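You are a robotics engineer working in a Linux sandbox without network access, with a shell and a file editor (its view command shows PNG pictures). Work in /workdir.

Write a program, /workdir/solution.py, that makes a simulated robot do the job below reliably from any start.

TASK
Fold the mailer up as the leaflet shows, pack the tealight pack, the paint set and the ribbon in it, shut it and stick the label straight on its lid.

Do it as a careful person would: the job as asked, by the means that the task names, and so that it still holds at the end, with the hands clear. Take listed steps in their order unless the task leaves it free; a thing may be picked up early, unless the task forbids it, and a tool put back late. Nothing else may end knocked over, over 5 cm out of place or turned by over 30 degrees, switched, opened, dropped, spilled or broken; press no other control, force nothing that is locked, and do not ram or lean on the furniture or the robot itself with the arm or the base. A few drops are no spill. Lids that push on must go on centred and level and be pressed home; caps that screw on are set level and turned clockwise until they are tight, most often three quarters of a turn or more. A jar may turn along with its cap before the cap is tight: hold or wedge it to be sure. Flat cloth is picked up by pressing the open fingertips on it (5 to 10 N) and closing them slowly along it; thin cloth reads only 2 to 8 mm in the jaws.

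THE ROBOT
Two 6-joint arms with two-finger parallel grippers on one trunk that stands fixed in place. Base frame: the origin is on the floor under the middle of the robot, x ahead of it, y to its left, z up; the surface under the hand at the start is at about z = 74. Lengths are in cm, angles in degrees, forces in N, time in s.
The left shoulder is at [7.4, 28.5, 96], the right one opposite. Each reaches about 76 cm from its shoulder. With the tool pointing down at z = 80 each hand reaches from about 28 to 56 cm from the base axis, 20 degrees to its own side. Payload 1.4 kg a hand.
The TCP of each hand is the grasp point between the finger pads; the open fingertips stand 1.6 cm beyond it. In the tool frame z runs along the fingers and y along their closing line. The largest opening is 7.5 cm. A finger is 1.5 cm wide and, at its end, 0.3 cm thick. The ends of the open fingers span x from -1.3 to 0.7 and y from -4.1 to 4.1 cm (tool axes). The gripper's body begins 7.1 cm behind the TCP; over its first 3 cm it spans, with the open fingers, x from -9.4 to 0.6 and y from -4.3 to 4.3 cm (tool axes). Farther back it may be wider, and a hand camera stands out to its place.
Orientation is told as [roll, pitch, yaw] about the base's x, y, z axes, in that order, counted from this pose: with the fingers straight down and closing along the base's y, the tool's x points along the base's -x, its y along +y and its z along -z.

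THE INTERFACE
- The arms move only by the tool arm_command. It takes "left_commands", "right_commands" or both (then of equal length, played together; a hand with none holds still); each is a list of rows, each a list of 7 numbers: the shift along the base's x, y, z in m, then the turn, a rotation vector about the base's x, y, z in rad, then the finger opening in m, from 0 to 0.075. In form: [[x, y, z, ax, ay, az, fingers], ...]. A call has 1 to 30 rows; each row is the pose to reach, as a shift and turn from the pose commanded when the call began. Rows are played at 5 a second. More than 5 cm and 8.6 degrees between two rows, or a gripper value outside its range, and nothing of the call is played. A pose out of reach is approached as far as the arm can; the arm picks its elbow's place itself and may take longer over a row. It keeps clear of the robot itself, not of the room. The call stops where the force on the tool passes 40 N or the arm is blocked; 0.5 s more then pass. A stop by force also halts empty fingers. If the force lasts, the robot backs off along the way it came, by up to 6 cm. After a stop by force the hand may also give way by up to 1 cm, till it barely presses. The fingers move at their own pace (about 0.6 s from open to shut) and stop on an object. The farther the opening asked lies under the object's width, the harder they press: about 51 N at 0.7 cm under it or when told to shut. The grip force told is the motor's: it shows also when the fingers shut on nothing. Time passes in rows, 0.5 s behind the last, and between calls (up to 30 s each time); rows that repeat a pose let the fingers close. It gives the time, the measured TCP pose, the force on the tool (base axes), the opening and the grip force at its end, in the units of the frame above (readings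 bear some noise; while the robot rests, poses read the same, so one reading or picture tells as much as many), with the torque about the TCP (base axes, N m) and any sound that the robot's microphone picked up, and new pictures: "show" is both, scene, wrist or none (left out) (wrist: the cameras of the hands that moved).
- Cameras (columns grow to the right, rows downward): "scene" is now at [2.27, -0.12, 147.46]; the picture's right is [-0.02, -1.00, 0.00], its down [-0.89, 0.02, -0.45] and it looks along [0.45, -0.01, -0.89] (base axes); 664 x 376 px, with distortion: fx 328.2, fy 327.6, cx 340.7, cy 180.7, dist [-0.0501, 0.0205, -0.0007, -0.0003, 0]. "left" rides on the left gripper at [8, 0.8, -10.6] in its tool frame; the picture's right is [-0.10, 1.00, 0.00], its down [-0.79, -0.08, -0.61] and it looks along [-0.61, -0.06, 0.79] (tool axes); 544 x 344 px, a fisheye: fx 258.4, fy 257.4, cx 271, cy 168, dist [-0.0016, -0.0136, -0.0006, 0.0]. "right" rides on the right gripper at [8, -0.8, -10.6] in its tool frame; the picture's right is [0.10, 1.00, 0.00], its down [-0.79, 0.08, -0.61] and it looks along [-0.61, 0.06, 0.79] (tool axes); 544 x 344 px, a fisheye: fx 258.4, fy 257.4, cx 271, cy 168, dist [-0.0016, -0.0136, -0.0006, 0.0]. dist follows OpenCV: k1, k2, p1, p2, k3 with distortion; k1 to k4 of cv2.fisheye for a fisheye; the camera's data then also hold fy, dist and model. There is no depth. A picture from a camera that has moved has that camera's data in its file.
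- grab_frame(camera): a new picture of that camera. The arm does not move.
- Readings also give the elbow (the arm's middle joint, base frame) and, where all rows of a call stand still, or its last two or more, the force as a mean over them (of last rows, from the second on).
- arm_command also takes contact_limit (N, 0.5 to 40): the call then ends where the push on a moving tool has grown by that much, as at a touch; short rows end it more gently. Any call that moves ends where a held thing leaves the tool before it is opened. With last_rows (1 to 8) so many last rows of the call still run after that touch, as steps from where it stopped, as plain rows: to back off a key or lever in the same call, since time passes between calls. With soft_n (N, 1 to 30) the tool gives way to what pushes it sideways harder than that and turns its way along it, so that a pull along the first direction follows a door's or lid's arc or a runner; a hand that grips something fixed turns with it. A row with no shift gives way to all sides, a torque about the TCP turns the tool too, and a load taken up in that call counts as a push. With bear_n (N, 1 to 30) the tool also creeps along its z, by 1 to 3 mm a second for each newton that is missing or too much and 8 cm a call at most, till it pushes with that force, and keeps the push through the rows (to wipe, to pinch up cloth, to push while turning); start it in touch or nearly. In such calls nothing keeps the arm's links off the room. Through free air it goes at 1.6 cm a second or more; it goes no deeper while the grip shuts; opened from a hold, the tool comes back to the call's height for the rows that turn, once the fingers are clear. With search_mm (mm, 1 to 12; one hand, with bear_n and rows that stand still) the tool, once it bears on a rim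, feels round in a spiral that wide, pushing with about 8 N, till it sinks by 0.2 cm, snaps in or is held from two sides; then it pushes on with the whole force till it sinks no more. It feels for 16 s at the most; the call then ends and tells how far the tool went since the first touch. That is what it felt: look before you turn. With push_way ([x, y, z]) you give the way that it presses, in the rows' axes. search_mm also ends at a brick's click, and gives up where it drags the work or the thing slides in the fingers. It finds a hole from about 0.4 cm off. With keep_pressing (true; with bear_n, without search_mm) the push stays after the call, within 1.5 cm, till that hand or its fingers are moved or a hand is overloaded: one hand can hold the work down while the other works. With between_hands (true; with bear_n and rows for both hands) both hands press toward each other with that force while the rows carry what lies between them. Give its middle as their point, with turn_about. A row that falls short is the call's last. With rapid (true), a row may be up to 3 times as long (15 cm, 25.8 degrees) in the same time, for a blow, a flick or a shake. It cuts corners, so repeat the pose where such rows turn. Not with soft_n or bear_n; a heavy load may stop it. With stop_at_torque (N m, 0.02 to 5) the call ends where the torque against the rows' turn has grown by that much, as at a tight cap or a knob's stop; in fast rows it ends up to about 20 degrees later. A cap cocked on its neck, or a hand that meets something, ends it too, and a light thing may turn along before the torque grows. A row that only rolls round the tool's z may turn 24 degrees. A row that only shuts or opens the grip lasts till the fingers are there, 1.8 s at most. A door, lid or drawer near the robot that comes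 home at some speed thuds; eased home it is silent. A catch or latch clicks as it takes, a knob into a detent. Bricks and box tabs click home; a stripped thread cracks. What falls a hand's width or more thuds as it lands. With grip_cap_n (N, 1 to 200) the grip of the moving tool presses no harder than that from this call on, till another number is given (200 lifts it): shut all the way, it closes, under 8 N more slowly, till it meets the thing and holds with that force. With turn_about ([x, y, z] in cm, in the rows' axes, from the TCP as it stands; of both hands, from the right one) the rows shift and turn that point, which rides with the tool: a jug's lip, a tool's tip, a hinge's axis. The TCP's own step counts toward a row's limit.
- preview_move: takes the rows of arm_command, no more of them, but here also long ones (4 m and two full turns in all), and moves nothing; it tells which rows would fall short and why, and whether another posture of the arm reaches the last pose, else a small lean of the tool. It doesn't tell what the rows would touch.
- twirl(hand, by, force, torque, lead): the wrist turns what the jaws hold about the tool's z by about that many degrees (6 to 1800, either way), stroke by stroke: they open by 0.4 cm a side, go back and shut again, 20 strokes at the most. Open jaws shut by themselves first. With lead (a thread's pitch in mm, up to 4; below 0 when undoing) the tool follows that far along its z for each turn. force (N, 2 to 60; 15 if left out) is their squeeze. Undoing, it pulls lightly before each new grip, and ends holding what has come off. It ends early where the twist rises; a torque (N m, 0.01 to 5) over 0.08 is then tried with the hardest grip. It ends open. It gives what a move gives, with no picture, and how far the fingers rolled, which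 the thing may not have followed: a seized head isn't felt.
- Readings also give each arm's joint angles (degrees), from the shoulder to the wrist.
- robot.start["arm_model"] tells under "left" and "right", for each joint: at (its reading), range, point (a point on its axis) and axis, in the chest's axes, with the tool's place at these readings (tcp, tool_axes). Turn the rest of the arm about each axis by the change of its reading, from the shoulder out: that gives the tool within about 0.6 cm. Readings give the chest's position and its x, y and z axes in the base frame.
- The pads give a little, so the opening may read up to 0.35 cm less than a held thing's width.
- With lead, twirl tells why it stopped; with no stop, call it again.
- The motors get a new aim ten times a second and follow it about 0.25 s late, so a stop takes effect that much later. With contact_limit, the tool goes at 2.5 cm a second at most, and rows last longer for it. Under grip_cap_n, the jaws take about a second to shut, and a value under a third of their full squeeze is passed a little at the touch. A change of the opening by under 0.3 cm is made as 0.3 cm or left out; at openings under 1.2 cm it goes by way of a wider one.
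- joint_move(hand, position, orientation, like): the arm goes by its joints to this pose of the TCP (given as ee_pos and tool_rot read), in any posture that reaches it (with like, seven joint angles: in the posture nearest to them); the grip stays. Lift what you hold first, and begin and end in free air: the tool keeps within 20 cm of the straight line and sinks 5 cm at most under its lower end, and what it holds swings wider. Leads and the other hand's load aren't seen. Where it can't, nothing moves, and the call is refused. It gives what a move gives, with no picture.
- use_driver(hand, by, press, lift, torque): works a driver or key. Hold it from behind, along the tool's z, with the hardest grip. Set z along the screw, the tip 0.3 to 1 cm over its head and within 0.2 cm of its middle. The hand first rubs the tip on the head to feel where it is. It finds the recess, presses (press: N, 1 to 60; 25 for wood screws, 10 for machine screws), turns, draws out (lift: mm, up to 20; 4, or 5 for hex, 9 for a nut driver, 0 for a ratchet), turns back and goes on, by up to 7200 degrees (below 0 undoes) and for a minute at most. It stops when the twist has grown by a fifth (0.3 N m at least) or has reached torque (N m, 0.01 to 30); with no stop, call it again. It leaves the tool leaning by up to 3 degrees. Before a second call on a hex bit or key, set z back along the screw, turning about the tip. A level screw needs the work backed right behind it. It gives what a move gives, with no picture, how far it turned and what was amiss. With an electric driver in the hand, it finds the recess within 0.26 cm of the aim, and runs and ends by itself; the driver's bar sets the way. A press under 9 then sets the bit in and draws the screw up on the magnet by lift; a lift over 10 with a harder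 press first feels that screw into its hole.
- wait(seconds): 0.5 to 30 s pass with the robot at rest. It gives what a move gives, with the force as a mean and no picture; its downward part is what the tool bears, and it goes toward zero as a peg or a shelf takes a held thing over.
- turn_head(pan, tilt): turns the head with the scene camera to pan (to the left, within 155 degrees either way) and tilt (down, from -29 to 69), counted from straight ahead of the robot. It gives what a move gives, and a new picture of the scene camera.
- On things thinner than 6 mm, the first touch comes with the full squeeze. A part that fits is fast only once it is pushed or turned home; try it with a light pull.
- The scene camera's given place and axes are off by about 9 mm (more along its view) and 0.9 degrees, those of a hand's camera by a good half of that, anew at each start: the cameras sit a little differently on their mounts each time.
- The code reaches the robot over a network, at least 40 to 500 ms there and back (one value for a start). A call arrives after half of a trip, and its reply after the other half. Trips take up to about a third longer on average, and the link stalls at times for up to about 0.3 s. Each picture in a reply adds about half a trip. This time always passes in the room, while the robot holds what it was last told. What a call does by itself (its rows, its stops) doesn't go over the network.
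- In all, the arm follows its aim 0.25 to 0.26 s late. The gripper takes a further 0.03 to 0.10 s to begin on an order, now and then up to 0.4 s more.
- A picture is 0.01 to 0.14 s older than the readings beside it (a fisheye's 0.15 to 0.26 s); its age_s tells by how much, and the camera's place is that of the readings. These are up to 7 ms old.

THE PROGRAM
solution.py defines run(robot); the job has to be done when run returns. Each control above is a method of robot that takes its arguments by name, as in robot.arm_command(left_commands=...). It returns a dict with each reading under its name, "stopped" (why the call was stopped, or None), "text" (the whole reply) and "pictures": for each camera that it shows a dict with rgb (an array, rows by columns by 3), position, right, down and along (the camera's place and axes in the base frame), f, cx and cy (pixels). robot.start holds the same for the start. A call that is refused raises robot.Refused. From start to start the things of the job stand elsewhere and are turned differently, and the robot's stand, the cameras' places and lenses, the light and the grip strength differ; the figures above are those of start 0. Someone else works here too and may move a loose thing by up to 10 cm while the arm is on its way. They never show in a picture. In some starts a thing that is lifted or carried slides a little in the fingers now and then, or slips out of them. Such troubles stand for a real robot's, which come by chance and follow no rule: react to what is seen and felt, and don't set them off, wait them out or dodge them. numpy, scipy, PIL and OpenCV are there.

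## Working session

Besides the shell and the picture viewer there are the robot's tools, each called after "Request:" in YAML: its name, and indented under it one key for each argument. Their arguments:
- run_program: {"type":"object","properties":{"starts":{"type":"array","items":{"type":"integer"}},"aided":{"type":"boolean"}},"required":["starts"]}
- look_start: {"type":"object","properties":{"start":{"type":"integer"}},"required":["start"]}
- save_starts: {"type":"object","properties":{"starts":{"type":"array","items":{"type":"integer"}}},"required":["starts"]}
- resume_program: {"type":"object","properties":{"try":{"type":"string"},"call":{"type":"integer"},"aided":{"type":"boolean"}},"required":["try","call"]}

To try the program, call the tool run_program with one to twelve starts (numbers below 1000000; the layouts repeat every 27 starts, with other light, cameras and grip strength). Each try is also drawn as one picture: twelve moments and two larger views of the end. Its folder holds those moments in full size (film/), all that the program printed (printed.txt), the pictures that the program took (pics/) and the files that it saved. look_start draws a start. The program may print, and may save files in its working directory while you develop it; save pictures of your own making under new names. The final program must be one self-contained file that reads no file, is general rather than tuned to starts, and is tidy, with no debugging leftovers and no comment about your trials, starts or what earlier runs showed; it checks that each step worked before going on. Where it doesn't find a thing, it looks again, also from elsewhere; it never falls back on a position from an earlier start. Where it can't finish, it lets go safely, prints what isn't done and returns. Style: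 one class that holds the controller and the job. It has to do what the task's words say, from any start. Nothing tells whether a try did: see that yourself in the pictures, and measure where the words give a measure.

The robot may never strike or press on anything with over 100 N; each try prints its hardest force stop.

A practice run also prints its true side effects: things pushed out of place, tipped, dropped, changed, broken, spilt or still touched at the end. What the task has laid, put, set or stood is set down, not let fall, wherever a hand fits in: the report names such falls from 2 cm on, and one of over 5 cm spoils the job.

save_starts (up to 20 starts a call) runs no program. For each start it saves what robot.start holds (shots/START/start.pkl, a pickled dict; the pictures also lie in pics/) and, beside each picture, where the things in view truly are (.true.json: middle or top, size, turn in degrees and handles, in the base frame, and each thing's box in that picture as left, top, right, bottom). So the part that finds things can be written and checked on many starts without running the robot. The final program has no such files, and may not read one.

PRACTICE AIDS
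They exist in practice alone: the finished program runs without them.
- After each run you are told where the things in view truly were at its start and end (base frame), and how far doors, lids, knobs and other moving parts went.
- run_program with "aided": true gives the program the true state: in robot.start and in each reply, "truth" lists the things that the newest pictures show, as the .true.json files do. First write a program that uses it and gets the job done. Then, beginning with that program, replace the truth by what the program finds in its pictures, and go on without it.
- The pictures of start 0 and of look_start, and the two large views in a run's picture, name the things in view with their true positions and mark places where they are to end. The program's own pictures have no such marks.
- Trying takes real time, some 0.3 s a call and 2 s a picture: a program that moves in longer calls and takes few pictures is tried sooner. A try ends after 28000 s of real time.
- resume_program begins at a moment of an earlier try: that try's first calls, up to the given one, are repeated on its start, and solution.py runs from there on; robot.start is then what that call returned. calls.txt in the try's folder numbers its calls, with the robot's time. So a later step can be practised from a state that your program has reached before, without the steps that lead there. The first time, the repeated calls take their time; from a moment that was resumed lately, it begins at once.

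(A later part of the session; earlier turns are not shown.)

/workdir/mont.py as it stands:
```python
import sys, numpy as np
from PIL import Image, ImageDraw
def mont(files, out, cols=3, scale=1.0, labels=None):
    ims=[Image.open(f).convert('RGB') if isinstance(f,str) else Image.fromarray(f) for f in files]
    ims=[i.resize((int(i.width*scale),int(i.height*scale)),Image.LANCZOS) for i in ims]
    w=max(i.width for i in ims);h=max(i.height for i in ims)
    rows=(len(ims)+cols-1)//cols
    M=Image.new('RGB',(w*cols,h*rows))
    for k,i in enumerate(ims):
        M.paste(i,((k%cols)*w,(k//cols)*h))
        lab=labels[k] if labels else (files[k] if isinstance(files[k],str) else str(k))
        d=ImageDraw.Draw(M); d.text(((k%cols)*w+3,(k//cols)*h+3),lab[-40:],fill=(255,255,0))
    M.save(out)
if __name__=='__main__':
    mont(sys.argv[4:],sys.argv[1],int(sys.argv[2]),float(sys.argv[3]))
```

View /workdir/view/a.png

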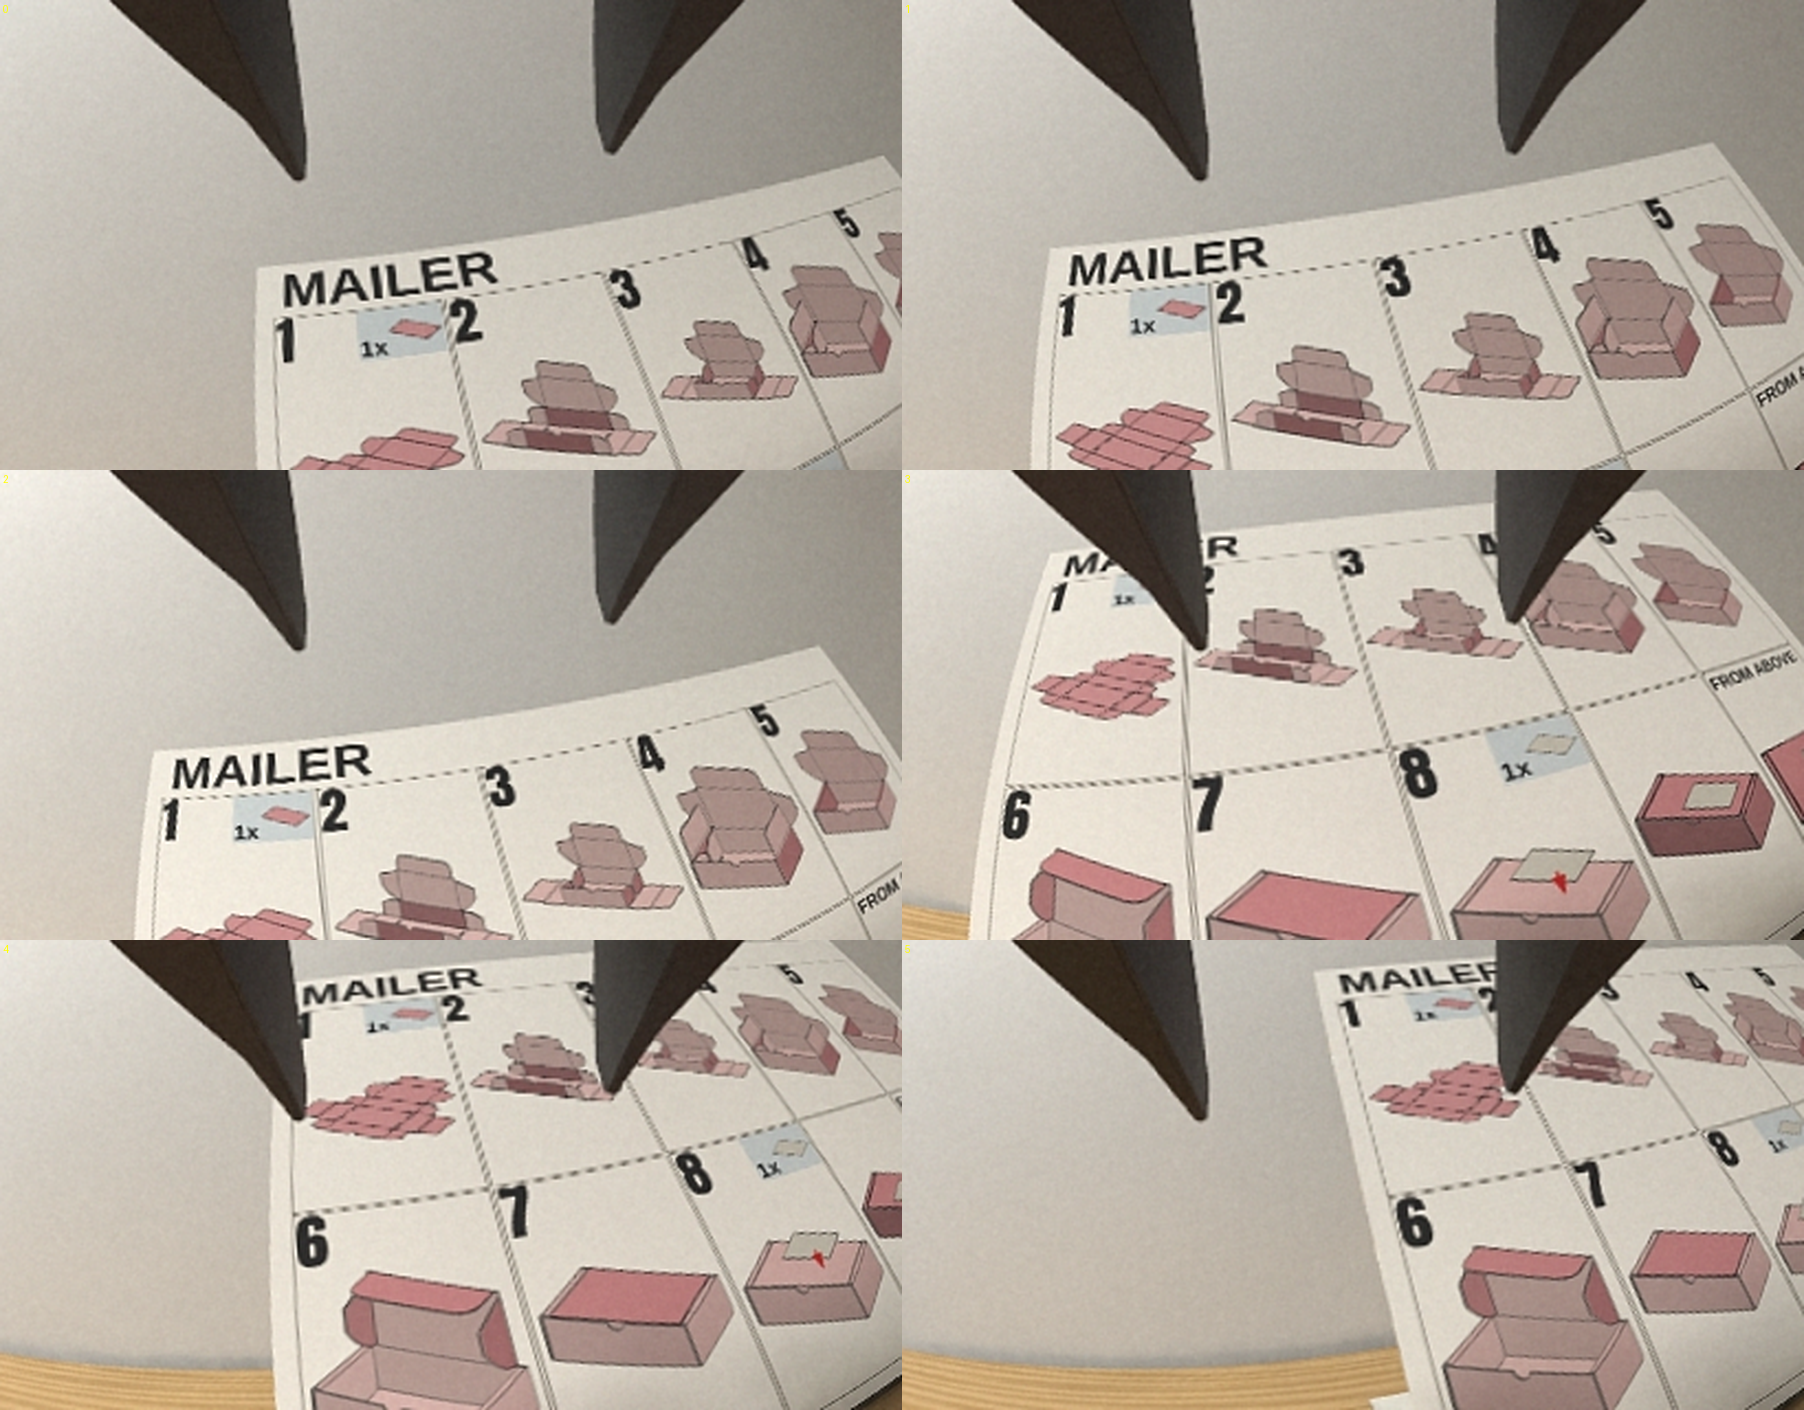

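```bash
cd /workdir; cat > tools.py <<'EOF'
import numpy as np, json, cv2, glob, pickle
from PIL import Image
from mont import mont
def load(png):
    c=json.load(open(png[:-4]+'.json')); c={k:(np.array(v) if isinstance(v,list) else v) for k,v in c.items()}
    c['rgb']=np.array(Image.open(png).convert('RGB')); return c
def proj(c,P):
    d=np.asarray(P,float)-c['position']
    x,y,z=d@c['right'],d@c['down'],d@c['along']
    k=c['dist']
    if c['model']=='fisheye':
        r=np.hypot(x,y)+1e-12; t=np.arctan2(r,z); t2=t*t
        s=t*(1+t2*(k[0]+t2*(k[1]+t2*(k[2]+t2*k[3]))))/r
        a,b=x*s,y*s
    else:
        a,b=x/z,y/z; r2=a*a+b*b; s=1+r2*(k[0]+r2*(k[1]+r2*k[4]))
        a,b=a*s+2*k[2]*a*b+k[3]*(r2+2*a*a), b*s+k[2]*(r2+2*b*b)+2*k[3]*a*b
    return np.stack([c['cx']+c['f']*a,c['cy']+c['fy']*b],-1)
def ortho(c,org,yaw,ur,vr,z,res=0.05):
    u=np.arange(ur[1],ur[0],-res); v=np.arange(vr[1],vr[0],-res)
    U,V=np.meshgrid(u,v,indexing='ij'); a=np.radians(yaw)
    P=np.stack([org[0]+U*np.cos(a)-V*np.sin(a),org[1]+U*np.sin(a)+V*np.cos(a),np.full_like(U,z)],-1)
    q=proj(c,P).astype(np.float32)
    return cv2.remap(c['rgb'],q[...,0],q[...,1],cv2.INTER_CUBIC)
EOF
python3 - <<'EOF'
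from tools import *
ims=[]
for f in ['004_start0/pics/004_scene','004_start0/pics/024_left','004_start0/pics/025_left','004_start0/pics/028_left']:
    c=load('runs/'+f+'.png'); o=ortho(c,(35.5,4.3),4,(-15,31),(-26,26),74.3,0.06)
    def px(u,v): return (int(round((26-v)/.06)),int(round((31-u)/.06)))
    for u in (-11.85,-5.62,5.62,11.93,22.95,28.55): cv2.line(o,px(u,26),px(u,24),(0,0,255),1);cv2.line(o,px(u,-26),px(u,-24),(0,0,255),1);cv2.line(o,px(u,1),px(u,-1),(0,0,255),1)
    for v in (9.82,16.14,16.83,23): 
        for s in(1,-1): cv2.line(o,px(1,s*v),px(-1,s*v),(0,0,255),1)
    ims.append(o)
mont(ims,'view/a.png',2,1)
EOF
```

```text
(no output)
```

View /workdir/view/a.png

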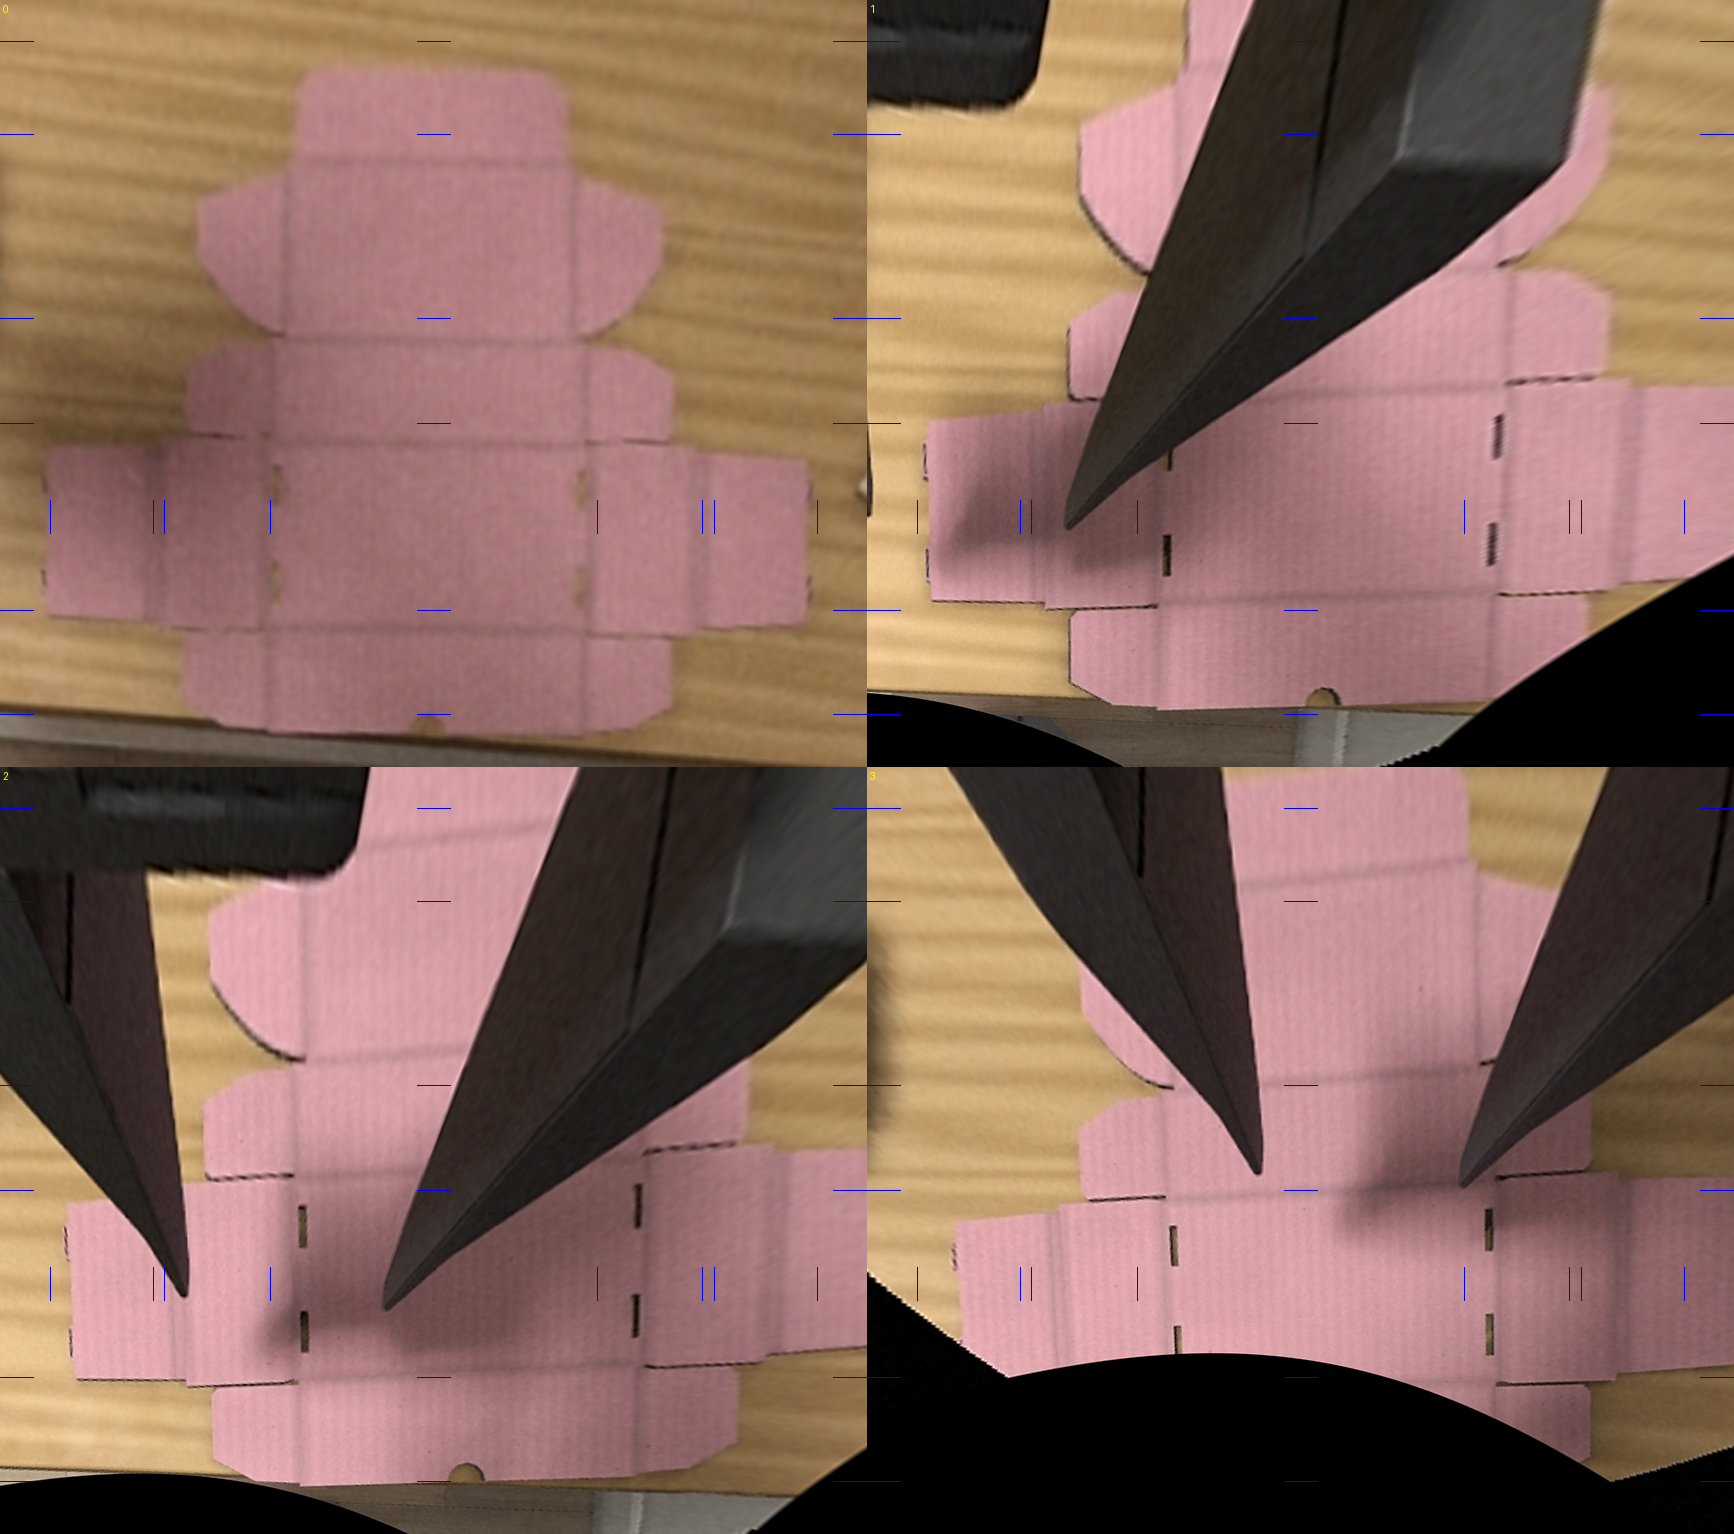

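```bash
cd /workdir; cat > fit0.py <<'EOF'
from tools import *
from scipy.spatial.transform import Rotation as Rot
from scipy.optimize import least_squares
from scipy.ndimage import map_coordinates
HALF=[(-11.85,1.0),(-11.85,9.45),(-11.6,9.5),(-11.6,12.2),(-10.3,14.6),(-5.9,14.6),(-5.65,14.6),(-5.65,16.3),(-5.3,16.4),(-5.1,22.9),(5.1,22.9),(5.3,16.4),(5.65,16.3),(5.65,14.6),(10.3,14.6),(11.7,12.2),(11.7,9.45),(12.2,8.7),(13.2,10.8),(15,12.7),(17.5,13.8),(20.5,13.8),(22.6,8.62),(23,8.2),(27,8.2),(28.1,7.6),(28.55,6.4),(28.55,0)]
def outline(H=None):
    H=np.array(H or HALF); return np.vstack([H,(H*[1,-1])[::-1]])
def samples(O,step=0.5):
    P=[];N=[]
    for a,b in zip(O[:-1],O[1:]):
        L=np.linalg.norm(b-a)
        if L<0.8: continue
        t=(b-a)/L; n=int(L/step)
        for s in (np.arange(n)+.5)/n: P.append(a+(b-a)*s); N.append([-t[1],t[0]])
    return np.array(P),np.array(N)
def pinkness(rgb):
    f=cv2.GaussianBlur(rgb.astype(np.float32),(0,0),0.6)+4
    return np.log(f[...,0]*f[...,2]/f[...,1]**2)
def moved(c,x):
    R=Rot.from_rotvec(x[3:6]).as_matrix(); d=dict(c)
    d['position']=c['position']+x[:3]
    for k in('right','down','along'): d[k]=R@c[k]
    return d
def world(P,pose,z=74.29):
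    a=np.radians(pose[2]); return np.stack([pose[0]+P[:,0]*np.cos(a)-P[:,1]*np.sin(a),pose[1]+P[:,0]*np.sin(a)+P[:,1]*np.cos(a),np.full(len(P),z)],1)
def fitcam(c,pose,H=None,verbose=False):
    O=outline(H); P,N=samples(O)
    rgb=c['rgb']; m=pinkness(rgb); lum=cv2.GaussianBlur(rgb.astype(np.float32).mean(2),(0,0),0.6)
    pink=((m>0.2)&(lum>60)&(m<0.9)); wood=(m<0.05)&(lum>60)&(rgb[...,0]>1.25*rgb[...,2])
    sc=pink.astype(np.float32)-wood
    W=world(P,pose); Wi=world(P-0.7*N,pose); Wo=world(P+0.7*N,pose)
    def samp(im,q,cv=0): return map_coordinates(im,[q[...,1],q[...,0]],order=1,cval=cv)
    best=(-1e9,None)
    for dx in np.arange(-4,4.1,.5):
        for dy in np.arange(-4,4.1,.5):
            for da in np.arange(-6,6.1,2):
                x=np.array([dx,dy,0,0,0,np.radians(da)]); d=moved(c,x)
                s=samp(sc,proj(d,Wi)).sum()-samp(sc,proj(d,Wo)).sum()
                if s>best[0]: best=(s,x)
    x=best[1]
    for rng in (12,8,5,3,3):
        d=moved(c,x); q=proj(d,W); n=proj(d,world(P+0.05*N,pose))-q
        t=proj(d,world(P+0.05*N[:,::-1]*[1,-1],pose))-q; t/=np.linalg.norm(t,axis=1)[:,None]
        nn=t[:,::-1]*[1,-1]; nn*=np.sign((nn*n).sum(1))[:,None]
        s=np.arange(-rng-3,rng+3.01,.25); Q=q[:,None]+s[None,:,None]*nn[:,None]
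        f=rgb.astype(np.float32); E=(f[...,0]+f[...,2]-2*f[...,1]); E=cv2.GaussianBlur(E,(0,0),0.7)
        e=samp(E,Q); g=e[:,:-4]-e[:,4:]; g[:,:10]=0; g[:,-10:]=0
        k=g.argmax(1); i=np.arange(len(k)); kk=k+2
        ok=(samp(pink.astype(np.float32),Q[i,np.maximum(kk-10,0)])>.9)&(samp(wood.astype(np.float32),Q[i,np.minimum(kk+12,len(s)-1)])>.5)&(g[i,k]>8)
        T=Q[i,kk]
        def res(x): return np.r_[((proj(moved(c,x),W[ok])-T[ok])*nn[ok]).sum(1),x[:3]/5,x[3:]/.3]
        x=least_squares(res,x,loss='soft_l1',f_scale=0.5).x
    r=res(x)[:-6]
    return x,r,ok,dict(P=P[ok],T=T[ok],nn=nn[ok],W=W[ok])
if __name__=='__main__':
    acc=0;wt=0;ims=[]
    for f in sorted(glob.glob('runs/004_start0/pics/*.png')):
        if not any(k in f for k in('000_left','000_right','004_sc','023','024','025','027','028')): continue
        c=load(f); x,r,ok,_=fitcam(c,(35.5,4.3,4))
        print(f[-14:],ok.sum(),np.round(np.median(abs(r)),2),np.round(x[:3],2),np.round(np.degrees(x[3:]),2))
        if any(k in f for k in('000_left','025')):
            o=ortho(moved(c,x),(35.5,4.3),4,(-14,30),(-25,25),74.29,0.05)
            for p in np.vstack(samples(outline(),.3)[0]): o[int(round((30-p[0])/.05)),int(round((25-p[1])/.05))]=(0,0,255)
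            ims.append(o)
    mont(ims,'view/a.png',2,1)
EOF
python3 fit0.py
```

```text
s/000_left.png 257 0.48 [ 1.02  1.04 -0.57] [ 2.55  1.42 -1.55]
/000_right.png 252 0.49 [ 0.2  -0.02 -0.45] [ 1.67 -1.84  2.57]
/004_scene.png 283 0.27 [-0.53  0.52 -0.78] [-0.75 -1.42  0.45]
s/023_left.png 147 0.47 [0.47 0.28 0.55] [ 1.54  2.59 -1.07]
s/024_left.png 235 0.47 [0.7  0.5  0.06] [ 0.92  2.37 -1.32]
s/025_left.png 226 0.48 [ 0.92  0.82 -0.04] [ 2.16  2.17 -1.51]
s/027_left.png 179 0.51 [0.73 0.42 0.16] [ 2.27  2.44 -1.32]
s/028_left.png 167 0.51 [ 0.99  1.01 -0.32] [ 2.61  1.94 -1.64]
```

View /workdir/view/a.png

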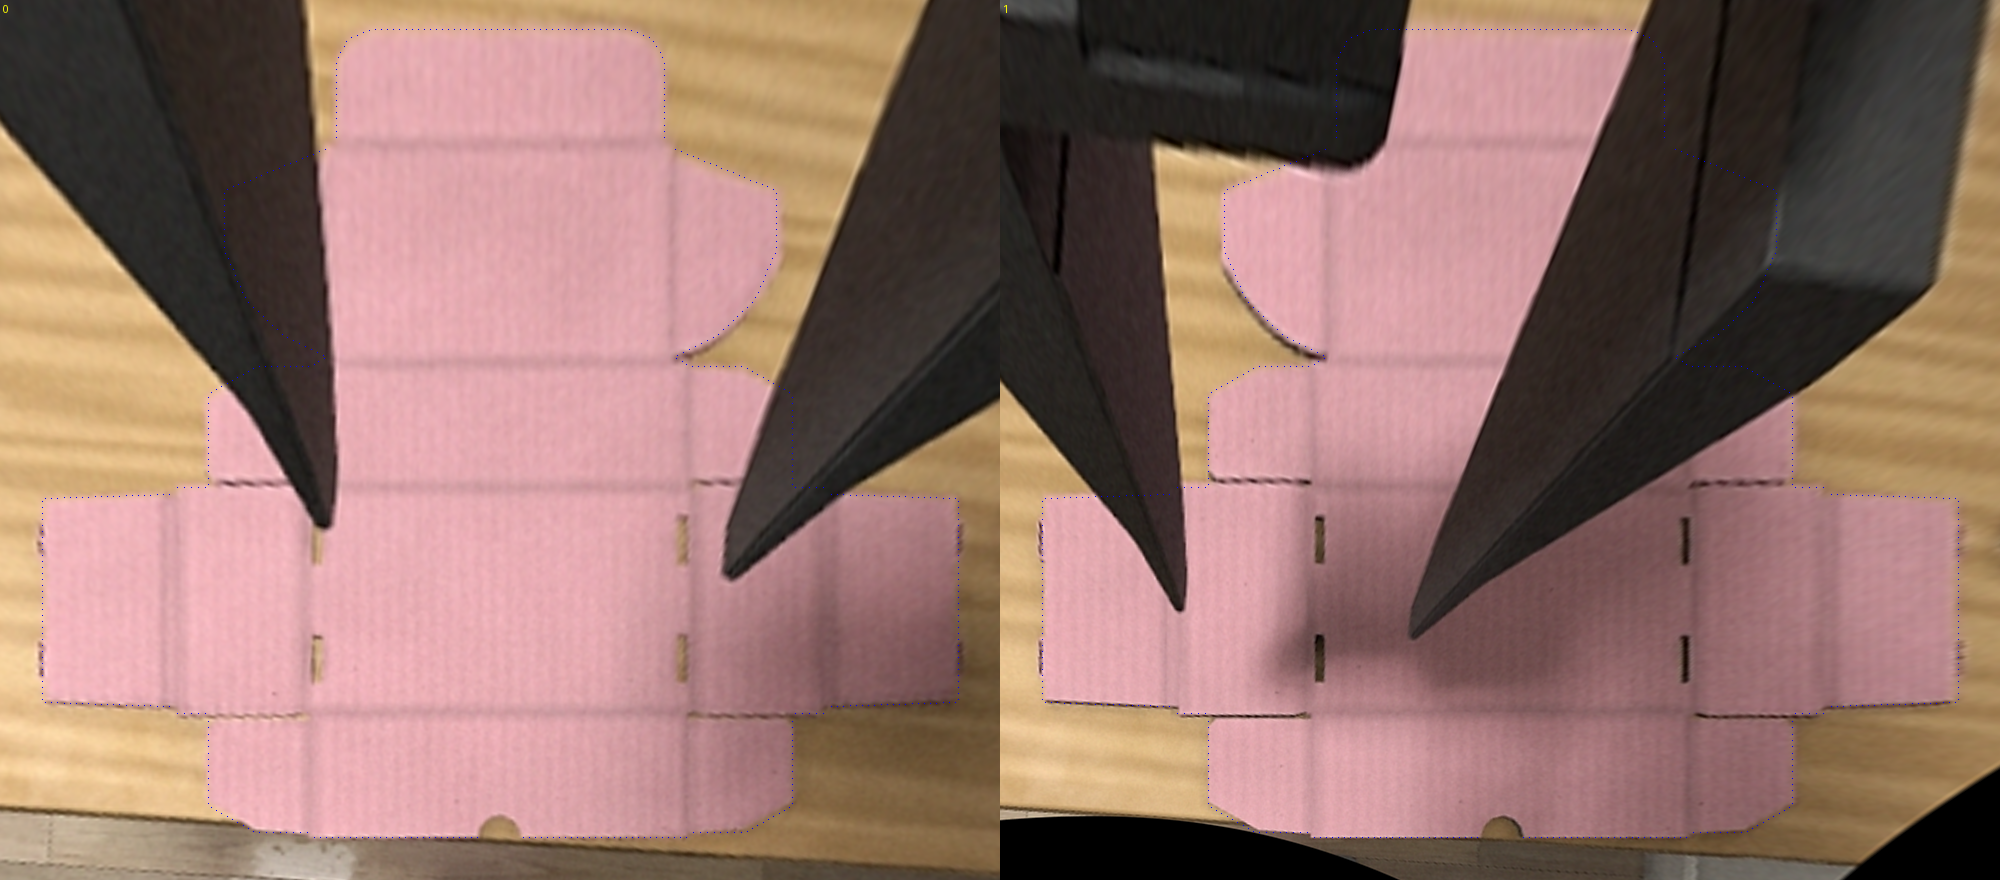

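```bash
cd /workdir; cat > kin.py <<'EOF'
import numpy as np, pickle
from scipy.spatial.transform import Rotation as Rot
R0=np.diag([-1.,1,-1])
def rpy(r,p,y): return Rot.from_euler('xyz',[r,p,y],degrees=True).as_matrix()@R0
def rotm(v):
    a=np.sqrt(v@v)
    if a<1e-12: return np.eye(3)
    x,y,z=v/a; K=np.array([[0,-z,y],[z,0,-x],[-y,x,0]])
    return np.eye(3)+np.sin(a)*K+(1-np.cos(a))*K@K
J=[0,1,3,4,5,6]
class Kin:
    def __init__(s,start,h):
        m=start['arm_model'][h]
        s.at=np.array(m['at'])[J]; s.lim=np.array(m['range'])[J]; s.pt=np.array(m['point'])[J]; s.ax=np.array(m['axis'])[J]
        s.ax/=np.linalg.norm(s.ax,axis=1)[:,None]
        s.tcp=np.array(m['tcp']); s.TR=Rot.from_matrix(np.array(m['tool_axes']).T).as_matrix()
        s.c=np.array(start['chest position']); s.C=np.array(start['chest axes']).T
    def fk(s,q,full=False):
        R=s.C.copy(); t=s.c.copy(); P=[];A=[]
        for i in range(6):
            P.append(R@s.pt[i]+t); A.append(R@s.ax[i])
            r=rotm(s.ax[i]*np.radians(q[i]-s.at[i]))
            t=t+R@(s.pt[i]-r@s.pt[i]); R=R@r
        p=R@s.tcp+t; T=R@s.TR
        return (p,T,np.array(P),np.array(A)) if full else (p,T)
    def ik(s,p,R,q=None):
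        q=s.at.copy() if q is None else np.array(q,float)
        for _ in range(60):
            c,T,P,A=s.fk(q,True)
            e=np.r_[p-c,20*Rot.from_matrix(R@T.T).as_rotvec()]
            if abs(e).max()<.01: break
            Jm=np.vstack([np.cross(A,c-P).T,20*A.T])
            d=np.degrees(np.linalg.solve(Jm.T@Jm+.3*np.eye(6),Jm.T@e)); d*=min(1,15/abs(d).max())
            q=q+d
        margin=np.minimum(q-s.lim[:,0],s.lim[:,1]-q).min()
        return q,(margin if abs(e).max()<.1 else -99)
EOF
cat > exp.py <<'EOF'
class A:
    def __init__(s,robot):
        s.r=robot; s.last=robot.start; s.k={h:Kin(robot.start,h) for h in('left','right')}
        s.p={h:np.array(robot.start[h+'_ee_pos'],float) for h in('left','right')}
        s.R={h:rpy(*robot.start[h+'_tool_rot']) for h in('left','right')}
        s.g={'left':7.5,'right':7.5}
    def go(s,h,p,R=None,g=None,**k):
        p=np.array(p,float); R=s.R[h] if R is None else R; g=s.g[h] if g is None else g
        d=p-s.p[h]; rv=Rot.from_matrix(R@s.R[h].T).as_rotvec()
        n=int(max(1,np.ceil(np.linalg.norm(d)/3),np.ceil(np.degrees(np.linalg.norm(rv))/6)))
        rows=[list(d*i/n/100)+list(rv*i/n)+[g/100] for i in range(1,n+1)]
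        rows+=[rows[-1]]*2
        o=s.r.arm_command(**{h+'_commands':rows},**k)
        s.p[h]=p;s.R[h]=R;s.g[h]=g
        if o['stopped']: print(o['text'])
        return o
def run(robot):
    a=A(robot); rng=np.random.default_rng(1)
    T={t['name']:t for t in robot.start['truth']}
    m=np.array(T['mailer']['centre']); D=[]
    print(robot.preview_move(left_commands=[[0.05,0,0,0,0,0,0.05],[0.6,0,0,0,0,0,0.05]])['text'])
    a.go('left',[32,42,98],rpy(0,0,0)); a.go('right',[28,-45,98],rpy(0,0,0))
    o=robot.turn_head(pan=0,tilt=60); D.append(('scene',o))
    for h,sg in(('left',1),('right',-1)):
        n=0
        while n<20:
            p=m+[rng.uniform(-8,14),rng.uniform(-14,14),rng.uniform(7,17)]
            R=rpy(rng.uniform(-35,35),rng.uniform(-30,25),-sg*rng.uniform(-20,80))
            if a.k[h].ik(p,R)[1]<6: continue
            cam=p+R@[8,0,-10.6]; al=R@[-.61,0,.79]; hit=cam+al*(74-cam[2])/al[2]
            if np.linalg.norm(hit[:2]-m[:2]-[10,0])>16: continue
            n+=1
            o=a.go(h,p,R,show='wrist'); o['cmd']=(p,R); D.append((h,o))
        a.go(h,[32,42*sg,98],rpy(0,0,0))
    pickle.dump((robot.start,D),open('cal.pkl','wb'))
EOF
cat kin.py exp.py > solution.py
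```

```text
(no output)
```

Request:
run_program:
  starts: [0,5,7]
  aided: true

```text
start 0: the program ran to its end; ended at 151 s after 46 calls; force stops 0; side effects: none; picture: runs/005_start0/film.png
truly, at the start (base frame, cm): mailer middle [35.5, 4.3, 74.1], turned -86.0 degrees; tealight pack middle [34.2, -44.4, 75.9], turned -28.0 degrees; mailer inside top [35.9, 4.3, 74.3], turned -86.0 degrees; paint set middle [38.8, -36.7, 75.9], turned -35.0 degrees; ribbon middle [43.3, -28.9, 75.8], turned -31.0 degrees; label middle [44.5, 41.0, 81.5], turned -90.0 degrees; mailer front wall middle [26.8, 3.7, 74.1], turned to 0.0 degrees (shut 90.0, open 0.0); mailer left front ear middle [26.1, 15.7, 74.1], turned to -0.0 degrees (shut 90.0, open 0.0); mailer right front ear middle [27.7, -8.3, 74.1], turned to -0.0 degrees (shut 90.0, open 0.0); mailer right inner wall middle [36.8, -15.6, 74.1], turned to 0.0 degrees (shut 90.0, open 0.0); mailer right wall top middle [36.6, -12.2, 74.1], turned to 0.0 degrees (shut 90.0, open 0.0); mailer left outer wall middle [34.6, 17.2, 74.1], turned to -0.0 degrees (shut 90.0, open 0.0); mailer right outer wall middle [36.4, -8.7, 74.1], turned to -0.0 degrees (shut 90.0, open 0.0); mailer back wall middle [44.3, 4.9, 74.1], turned to -0.0 degrees (shut 90.0, open 0.0); mailer left wall top middle [34.4, 20.7, 74.1], turned to 0.0 degrees (shut 90.0, open 0.0); project board middle [38.8, -36.7, 74.4], turned -31.0 degrees
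truly, at the end (base frame, cm): mailer middle [35.5, 4.3, 74.1], turned -86.0 degrees; tealight pack middle [34.2, -44.4, 75.9], turned -28.0 degrees; mailer inside top [35.9, 4.3, 74.3], turned -86.0 degrees; paint set middle [38.8, -36.7, 75.9], turned -35.0 degrees; ribbon middle [43.3, -28.9, 75.8], turned -31.0 degrees; label middle [44.5, 41.0, 81.5], turned -90.0 degrees; project board middle [38.8, -36.7, 74.4], turned -31.0 degrees; label feeder middle [49.5, 41.0, 77.7], turned -90.0 degrees; mailer left inner wall middle [34.2, 24.1, 74.1], turned to 0.0 degrees (shut 90.0, open 0.0); mailer left wall top middle [34.4, 20.7, 74.1], turned to 0.0 degrees (shut 90.0, open 0.0); mailer left outer wall middle [34.6, 17.2, 74.1], turned to -0.0 degrees (shut 90.0, open 0.0); mailer left front ear middle [26.1, 15.7, 74.1], turned to -0.0 degrees (shut 90.0, open 0.0); mailer right inner wall middle [36.8, -15.6, 74.1], turned to 0.0 degrees (shut 90.0, open 0.0); mailer left back ear middle [43.4, 16.8, 74.1], turned to 0.0 degrees (shut 90.0, open 0.0); yellow t-shirt middle [61.7, -52.9, 77.4], its own corners (two of the hem, then the upper outer ends) [[71.4, -49.7, 74.3], [62.1, -49.4, 74.1], [54.8, -45.7, 74.4], [65.1, -62.5, 74.1]], the middle of its top edge [52.2, -57.0, 75.1], 23% lying open; mailer right wall top middle [36.6, -12.2, 74.1], turned to 0.0 degrees (shut 90.0, open 0.0)
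truly, parts that move: mailer front wall turns from 90 (shut) to 0 (open) degrees: 0 at the start, 0 to 0 on the way, 0 at the end; mailer left front ear turns from 90 (shut) to 0 (open) degrees: -0 at the start, -0 to -0 on the way, -0 at the end; mailer right front ear turns from 90 (shut) to 0 (open) degrees: -0 at the start, -0 to -0 on the way, -0 at the end; mailer right inner wall turns from 90 (shut) to 0 (open) degrees: 0 at the start, 0 to 0 on the way, 0 at the end; mailer right wall top turns from 90 (shut) to 0 (open) degrees: 0 at the start, 0 to 0 on the way, 0 at the end; mailer left outer wall turns from 90 (shut) to 0 (open) degrees: -0 at the start, -0 to -0 on the way, -0 at the end; mailer right outer wall turns from 90 (shut) to 0 (open) degrees: -0 at the start, -0 to -0 on the way, -0 at the end; mailer back wall turns from 90 (shut) to 0 (open) degrees: -0 at the start, -0 to -0 on the way, -0 at the end
left hand would fall short: row 2 (row 2: joint 4 at its end (1 is at the shoulder); short by 48.4 cm and 0.0 degrees; no clear posture reaches the last pose from here)

start 5: the program ran to its end; ended at 143 s after 46 calls; force stops 0; side effects: none; picture: runs/005_start5/film.png
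truly, at the start (base frame, cm): mailer middle [42.6, -3.6, 74.1], turned -86.0 degrees; tealight pack middle [42.2, -40.5, 75.9], turned -73.0 degrees; mailer inside top [43.0, -3.6, 74.3], turned -86.0 degrees; paint set middle [50.9, -38.3, 75.9], turned -80.0 degrees; ribbon middle [59.6, -36.1, 75.8], turned -76.0 degrees; label middle [54.5, 31.0, 81.5], turned -90.0 degrees; mailer left front ear middle [33.0, 7.7, 74.1], turned to -0.0 degrees (shut 90.0, open 0.0); mailer front wall middle [33.8, -4.3, 74.1], turned to -0.0 degrees (shut 90.0, open 0.0); mailer left outer wall middle [41.6, 9.4, 74.1], turned to -0.0 degrees (shut 90.0, open 0.0); mailer left wall top middle [41.3, 12.8, 74.1], turned to 0.0 degrees (shut 90.0, open 0.0); mailer left inner wall middle [41.0, 16.3, 74.1], turned to 0.0 degrees (shut 90.0, open 0.0); mailer left back ear middle [50.3, 9.0, 74.1], turned to 0.0 degrees (shut 90.0, open 0.0); mailer right front ear middle [34.9, -16.2, 74.1], turned to -0.0 degrees (shut 90.0, open 0.0); mailer back wall middle [51.4, -2.9, 74.1], turned to -0.0 degrees (shut 90.0, open 0.0); mailer right outer wall middle [43.6, -16.6, 74.1], turned to -0.0 degrees (shut 90.0, open 0.0); mailer right wall top middle [43.8, -20.0, 74.1], turned to 0.0 degrees (shut 90.0, open 0.0)
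truly, at the end (base frame, cm): mailer middle [42.6, -3.6, 74.1], turned -86.0 degrees; tealight pack middle [42.2, -40.5, 75.9], turned -73.0 degrees; mailer inside top [43.0, -3.6, 74.3], turned -86.0 degrees; paint set middle [50.9, -38.3, 75.9], turned -80.0 degrees; ribbon middle [59.6, -36.1, 75.8], turned -76.0 degrees; label middle [54.5, 31.0, 81.5], turned -90.0 degrees; project board middle [50.9, -38.3, 74.4], turned -76.0 degrees; mailer right inner wall middle [44.1, -23.4, 74.1], turned to 0.0 degrees (shut 90.0, open 0.0); mailer right wall top middle [43.8, -20.0, 74.1], turned to 0.0 degrees (shut 90.0, open 0.0); mailer right front ear middle [34.9, -16.2, 74.1], turned to -0.0 degrees (shut 90.0, open 0.0); mailer left inner wall middle [41.0, 16.3, 74.1], turned to 0.0 degrees (shut 90.0, open 0.0); label feeder middle [59.5, 31.0, 77.7], turned -90.0 degrees; mailer right outer wall middle [43.6, -16.6, 74.1], turned to -0.0 degrees (shut 90.0, open 0.0); mailer left wall top middle [41.3, 12.8, 74.1], turned to 0.0 degrees (shut 90.0, open 0.0); mailer left outer wall middle [41.6, 9.4, 74.1], turned to -0.0 degrees (shut 90.0, open 0.0); mailer left front ear middle [33.0, 7.7, 74.1], turned to -0.0 degrees (shut 90.0, open 0.0)
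truly, parts that move: mailer left front ear turns from 90 (shut) to 0 (open) degrees: -0 at the start, -0 to -0 on the way, -0 at the end; mailer front wall turns from 90 (shut) to 0 (open) degrees: -0 at the start, -0 to -0 on the way, -0 at the end; mailer left outer wall turns from 90 (shut) to 0 (open) degrees: -0 at the start, -0 to -0 on the way, -0 at the end; mailer left wall top turns from 90 (shut) to 0 (open) degrees: 0 at the start, 0 to 0 on the way, 0 at the end; mailer left inner wall turns from 90 (shut) to 0 (open) degrees: 0 at the start, 0 to 0 on the way, 0 at the end; mailer left back ear turns from 90 (shut) to 0 (open) degrees: 0 at the start, 0 to 0 on the way, 0 at the end; mailer right front ear turns from 90 (shut) to 0 (open) degrees: -0 at the start, -0 to -0 on the way, -0 at the end; mailer back wall turns from 90 (shut) to 0 (open) degrees: -0 at the start, -0 to -0 on the way, -0 at the end
left hand would fall short: row 2 (row 2: joint 4 at its end (1 is at the shoulder); short by 45.8 cm and 0.0 degrees; no clear posture reaches the last pose from here)

start 7: the program ran to its end; ended at 137 s after 46 calls; force stops 0; side effects: none; picture: runs/005_start7/film.png
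truly, at the start (base frame, cm): mailer middle [33.3, -5.3, 74.1], turned -104.0 degrees; tealight pack middle [56.0, -35.9, 75.9], turned 107.0 degrees; mailer inside top [33.7, -5.4, 74.3], turned -104.0 degrees; paint set middle [47.3, -38.0, 75.9], turned 100.0 degrees; ribbon middle [38.6, -40.1, 75.8], turned 104.0 degrees; label middle [39.5, 31.0, 81.5], turned -90.0 degrees; mailer front wall middle [24.8, -3.3, 74.1], turned to 0.0 degrees (shut 90.0, open 0.0); mailer left front ear middle [27.7, 8.4, 74.1], turned to -0.0 degrees (shut 90.0, open 0.0); mailer left outer wall middle [36.4, 7.3, 74.1], turned to -0.0 degrees (shut 90.0, open 0.0); mailer left wall top middle [37.2, 10.7, 74.1], turned to 0.0 degrees (shut 90.0, open 0.0); mailer left inner wall middle [38.0, 14.0, 74.1], turned to 0.0 degrees (shut 90.0, open 0.0); mailer back wall middle [41.9, -7.4, 74.1], turned to -0.0 degrees (shut 90.0, open 0.0); mailer left back ear middle [44.6, 4.3, 74.1], turned to 0.0 degrees (shut 90.0, open 0.0); mailer right front ear middle [22.1, -15.0, 74.1], turned to -0.0 degrees (shut 90.0, open 0.0); mailer right outer wall middle [30.3, -18.0, 74.1], turned to -0.0 degrees (shut 90.0, open 0.0); mailer right wall top middle [29.4, -21.4, 74.1], turned to 0.0 degrees (shut 90.0, open 0.0)
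truly, at the end (base frame, cm): mailer middle [33.3, -5.3, 74.1], turned -104.0 degrees; tealight pack middle [56.0, -35.9, 75.9], turned 107.0 degrees; mailer inside top [33.7, -5.4, 74.3], turned -104.0 degrees; paint set middle [47.3, -38.0, 75.9], turned 100.0 degrees; ribbon middle [38.6, -40.1, 75.8], turned 104.0 degrees; label middle [39.5, 31.0, 81.5], turned -90.0 degrees; label feeder middle [44.5, 31.0, 77.7], turned -90.0 degrees; project board middle [47.3, -38.0, 74.4], turned 104.0 degrees; mailer right inner wall middle [28.6, -24.7, 74.1], turned to 0.0 degrees (shut 90.0, open 0.0); mailer right wall top middle [29.4, -21.4, 74.1], turned to 0.0 degrees (shut 90.0, open 0.0); mailer right back ear middle [38.9, -19.0, 74.1], turned to 0.0 degrees (shut 90.0, open 0.0); mailer right outer wall middle [30.3, -18.0, 74.1], turned to -0.0 degrees (shut 90.0, open 0.0); mailer right lid wing middle [47.7, -20.2, 74.1], turned to 0.0 degrees (shut 90.0, open 0.0); mailer right front ear middle [22.1, -15.0, 74.1], turned to -0.0 degrees (shut 90.0, open 0.0); mailer left inner wall middle [38.0, 14.0, 74.1], turned to 0.0 degrees (shut 90.0, open 0.0); yellow t-shirt middle [56.7, -62.9, 77.4], its own corners (two of the hem, then the upper outer ends) [[66.4, -59.7, 74.3], [57.1, -59.4, 74.1], [49.8, -55.7, 74.4], [60.1, -72.5, 74.1]], the middle of its top edge [47.2, -67.0, 75.1], 23% lying open
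truly, parts that move: mailer front wall turns from 90 (shut) to 0 (open) degrees: 0 at the start, 0 to 0 on the way, 0 at the end; mailer left front ear turns from 90 (shut) to 0 (open) degrees: -0 at the start, -0 to -0 on the way, -0 at the end; mailer left outer wall turns from 90 (shut) to 0 (open) degrees: -0 at the start, -0 to -0 on the way, -0 at the end; mailer left wall top turns from 90 (shut) to 0 (open) degrees: 0 at the start, 0 to 0 on the way, 0 at the end; mailer left inner wall turns from 90 (shut) to 0 (open) degrees: 0 at the start, 0 to 0 on the way, 0 at the end; mailer back wall turns from 90 (shut) to 0 (open) degrees: -0 at the start, -0 to -0 on the way, -0 at the end; mailer left back ear turns from 90 (shut) to 0 (open) degrees: 0 at the start, 0 to 0 on the way, 0 at the end; mailer right front ear turns from 90 (shut) to 0 (open) degrees: -0 at the start, -0 to -0 on the way, -0 at the end
left hand would fall short: row 2 (row 2: joint 4 at its end (1 is at the shoulder); short by 49.9 cm and 0.0 degrees; no clear posture reaches the last pose from here)
```

```bash
cd /workdir; ls runs; ls runs/*start5
```

```text
003_start0
004_start0
005_start0
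005_start5
005_start7
cal.pkl
calls.txt
film
film.png
pics
printed.txt
solution.py
```

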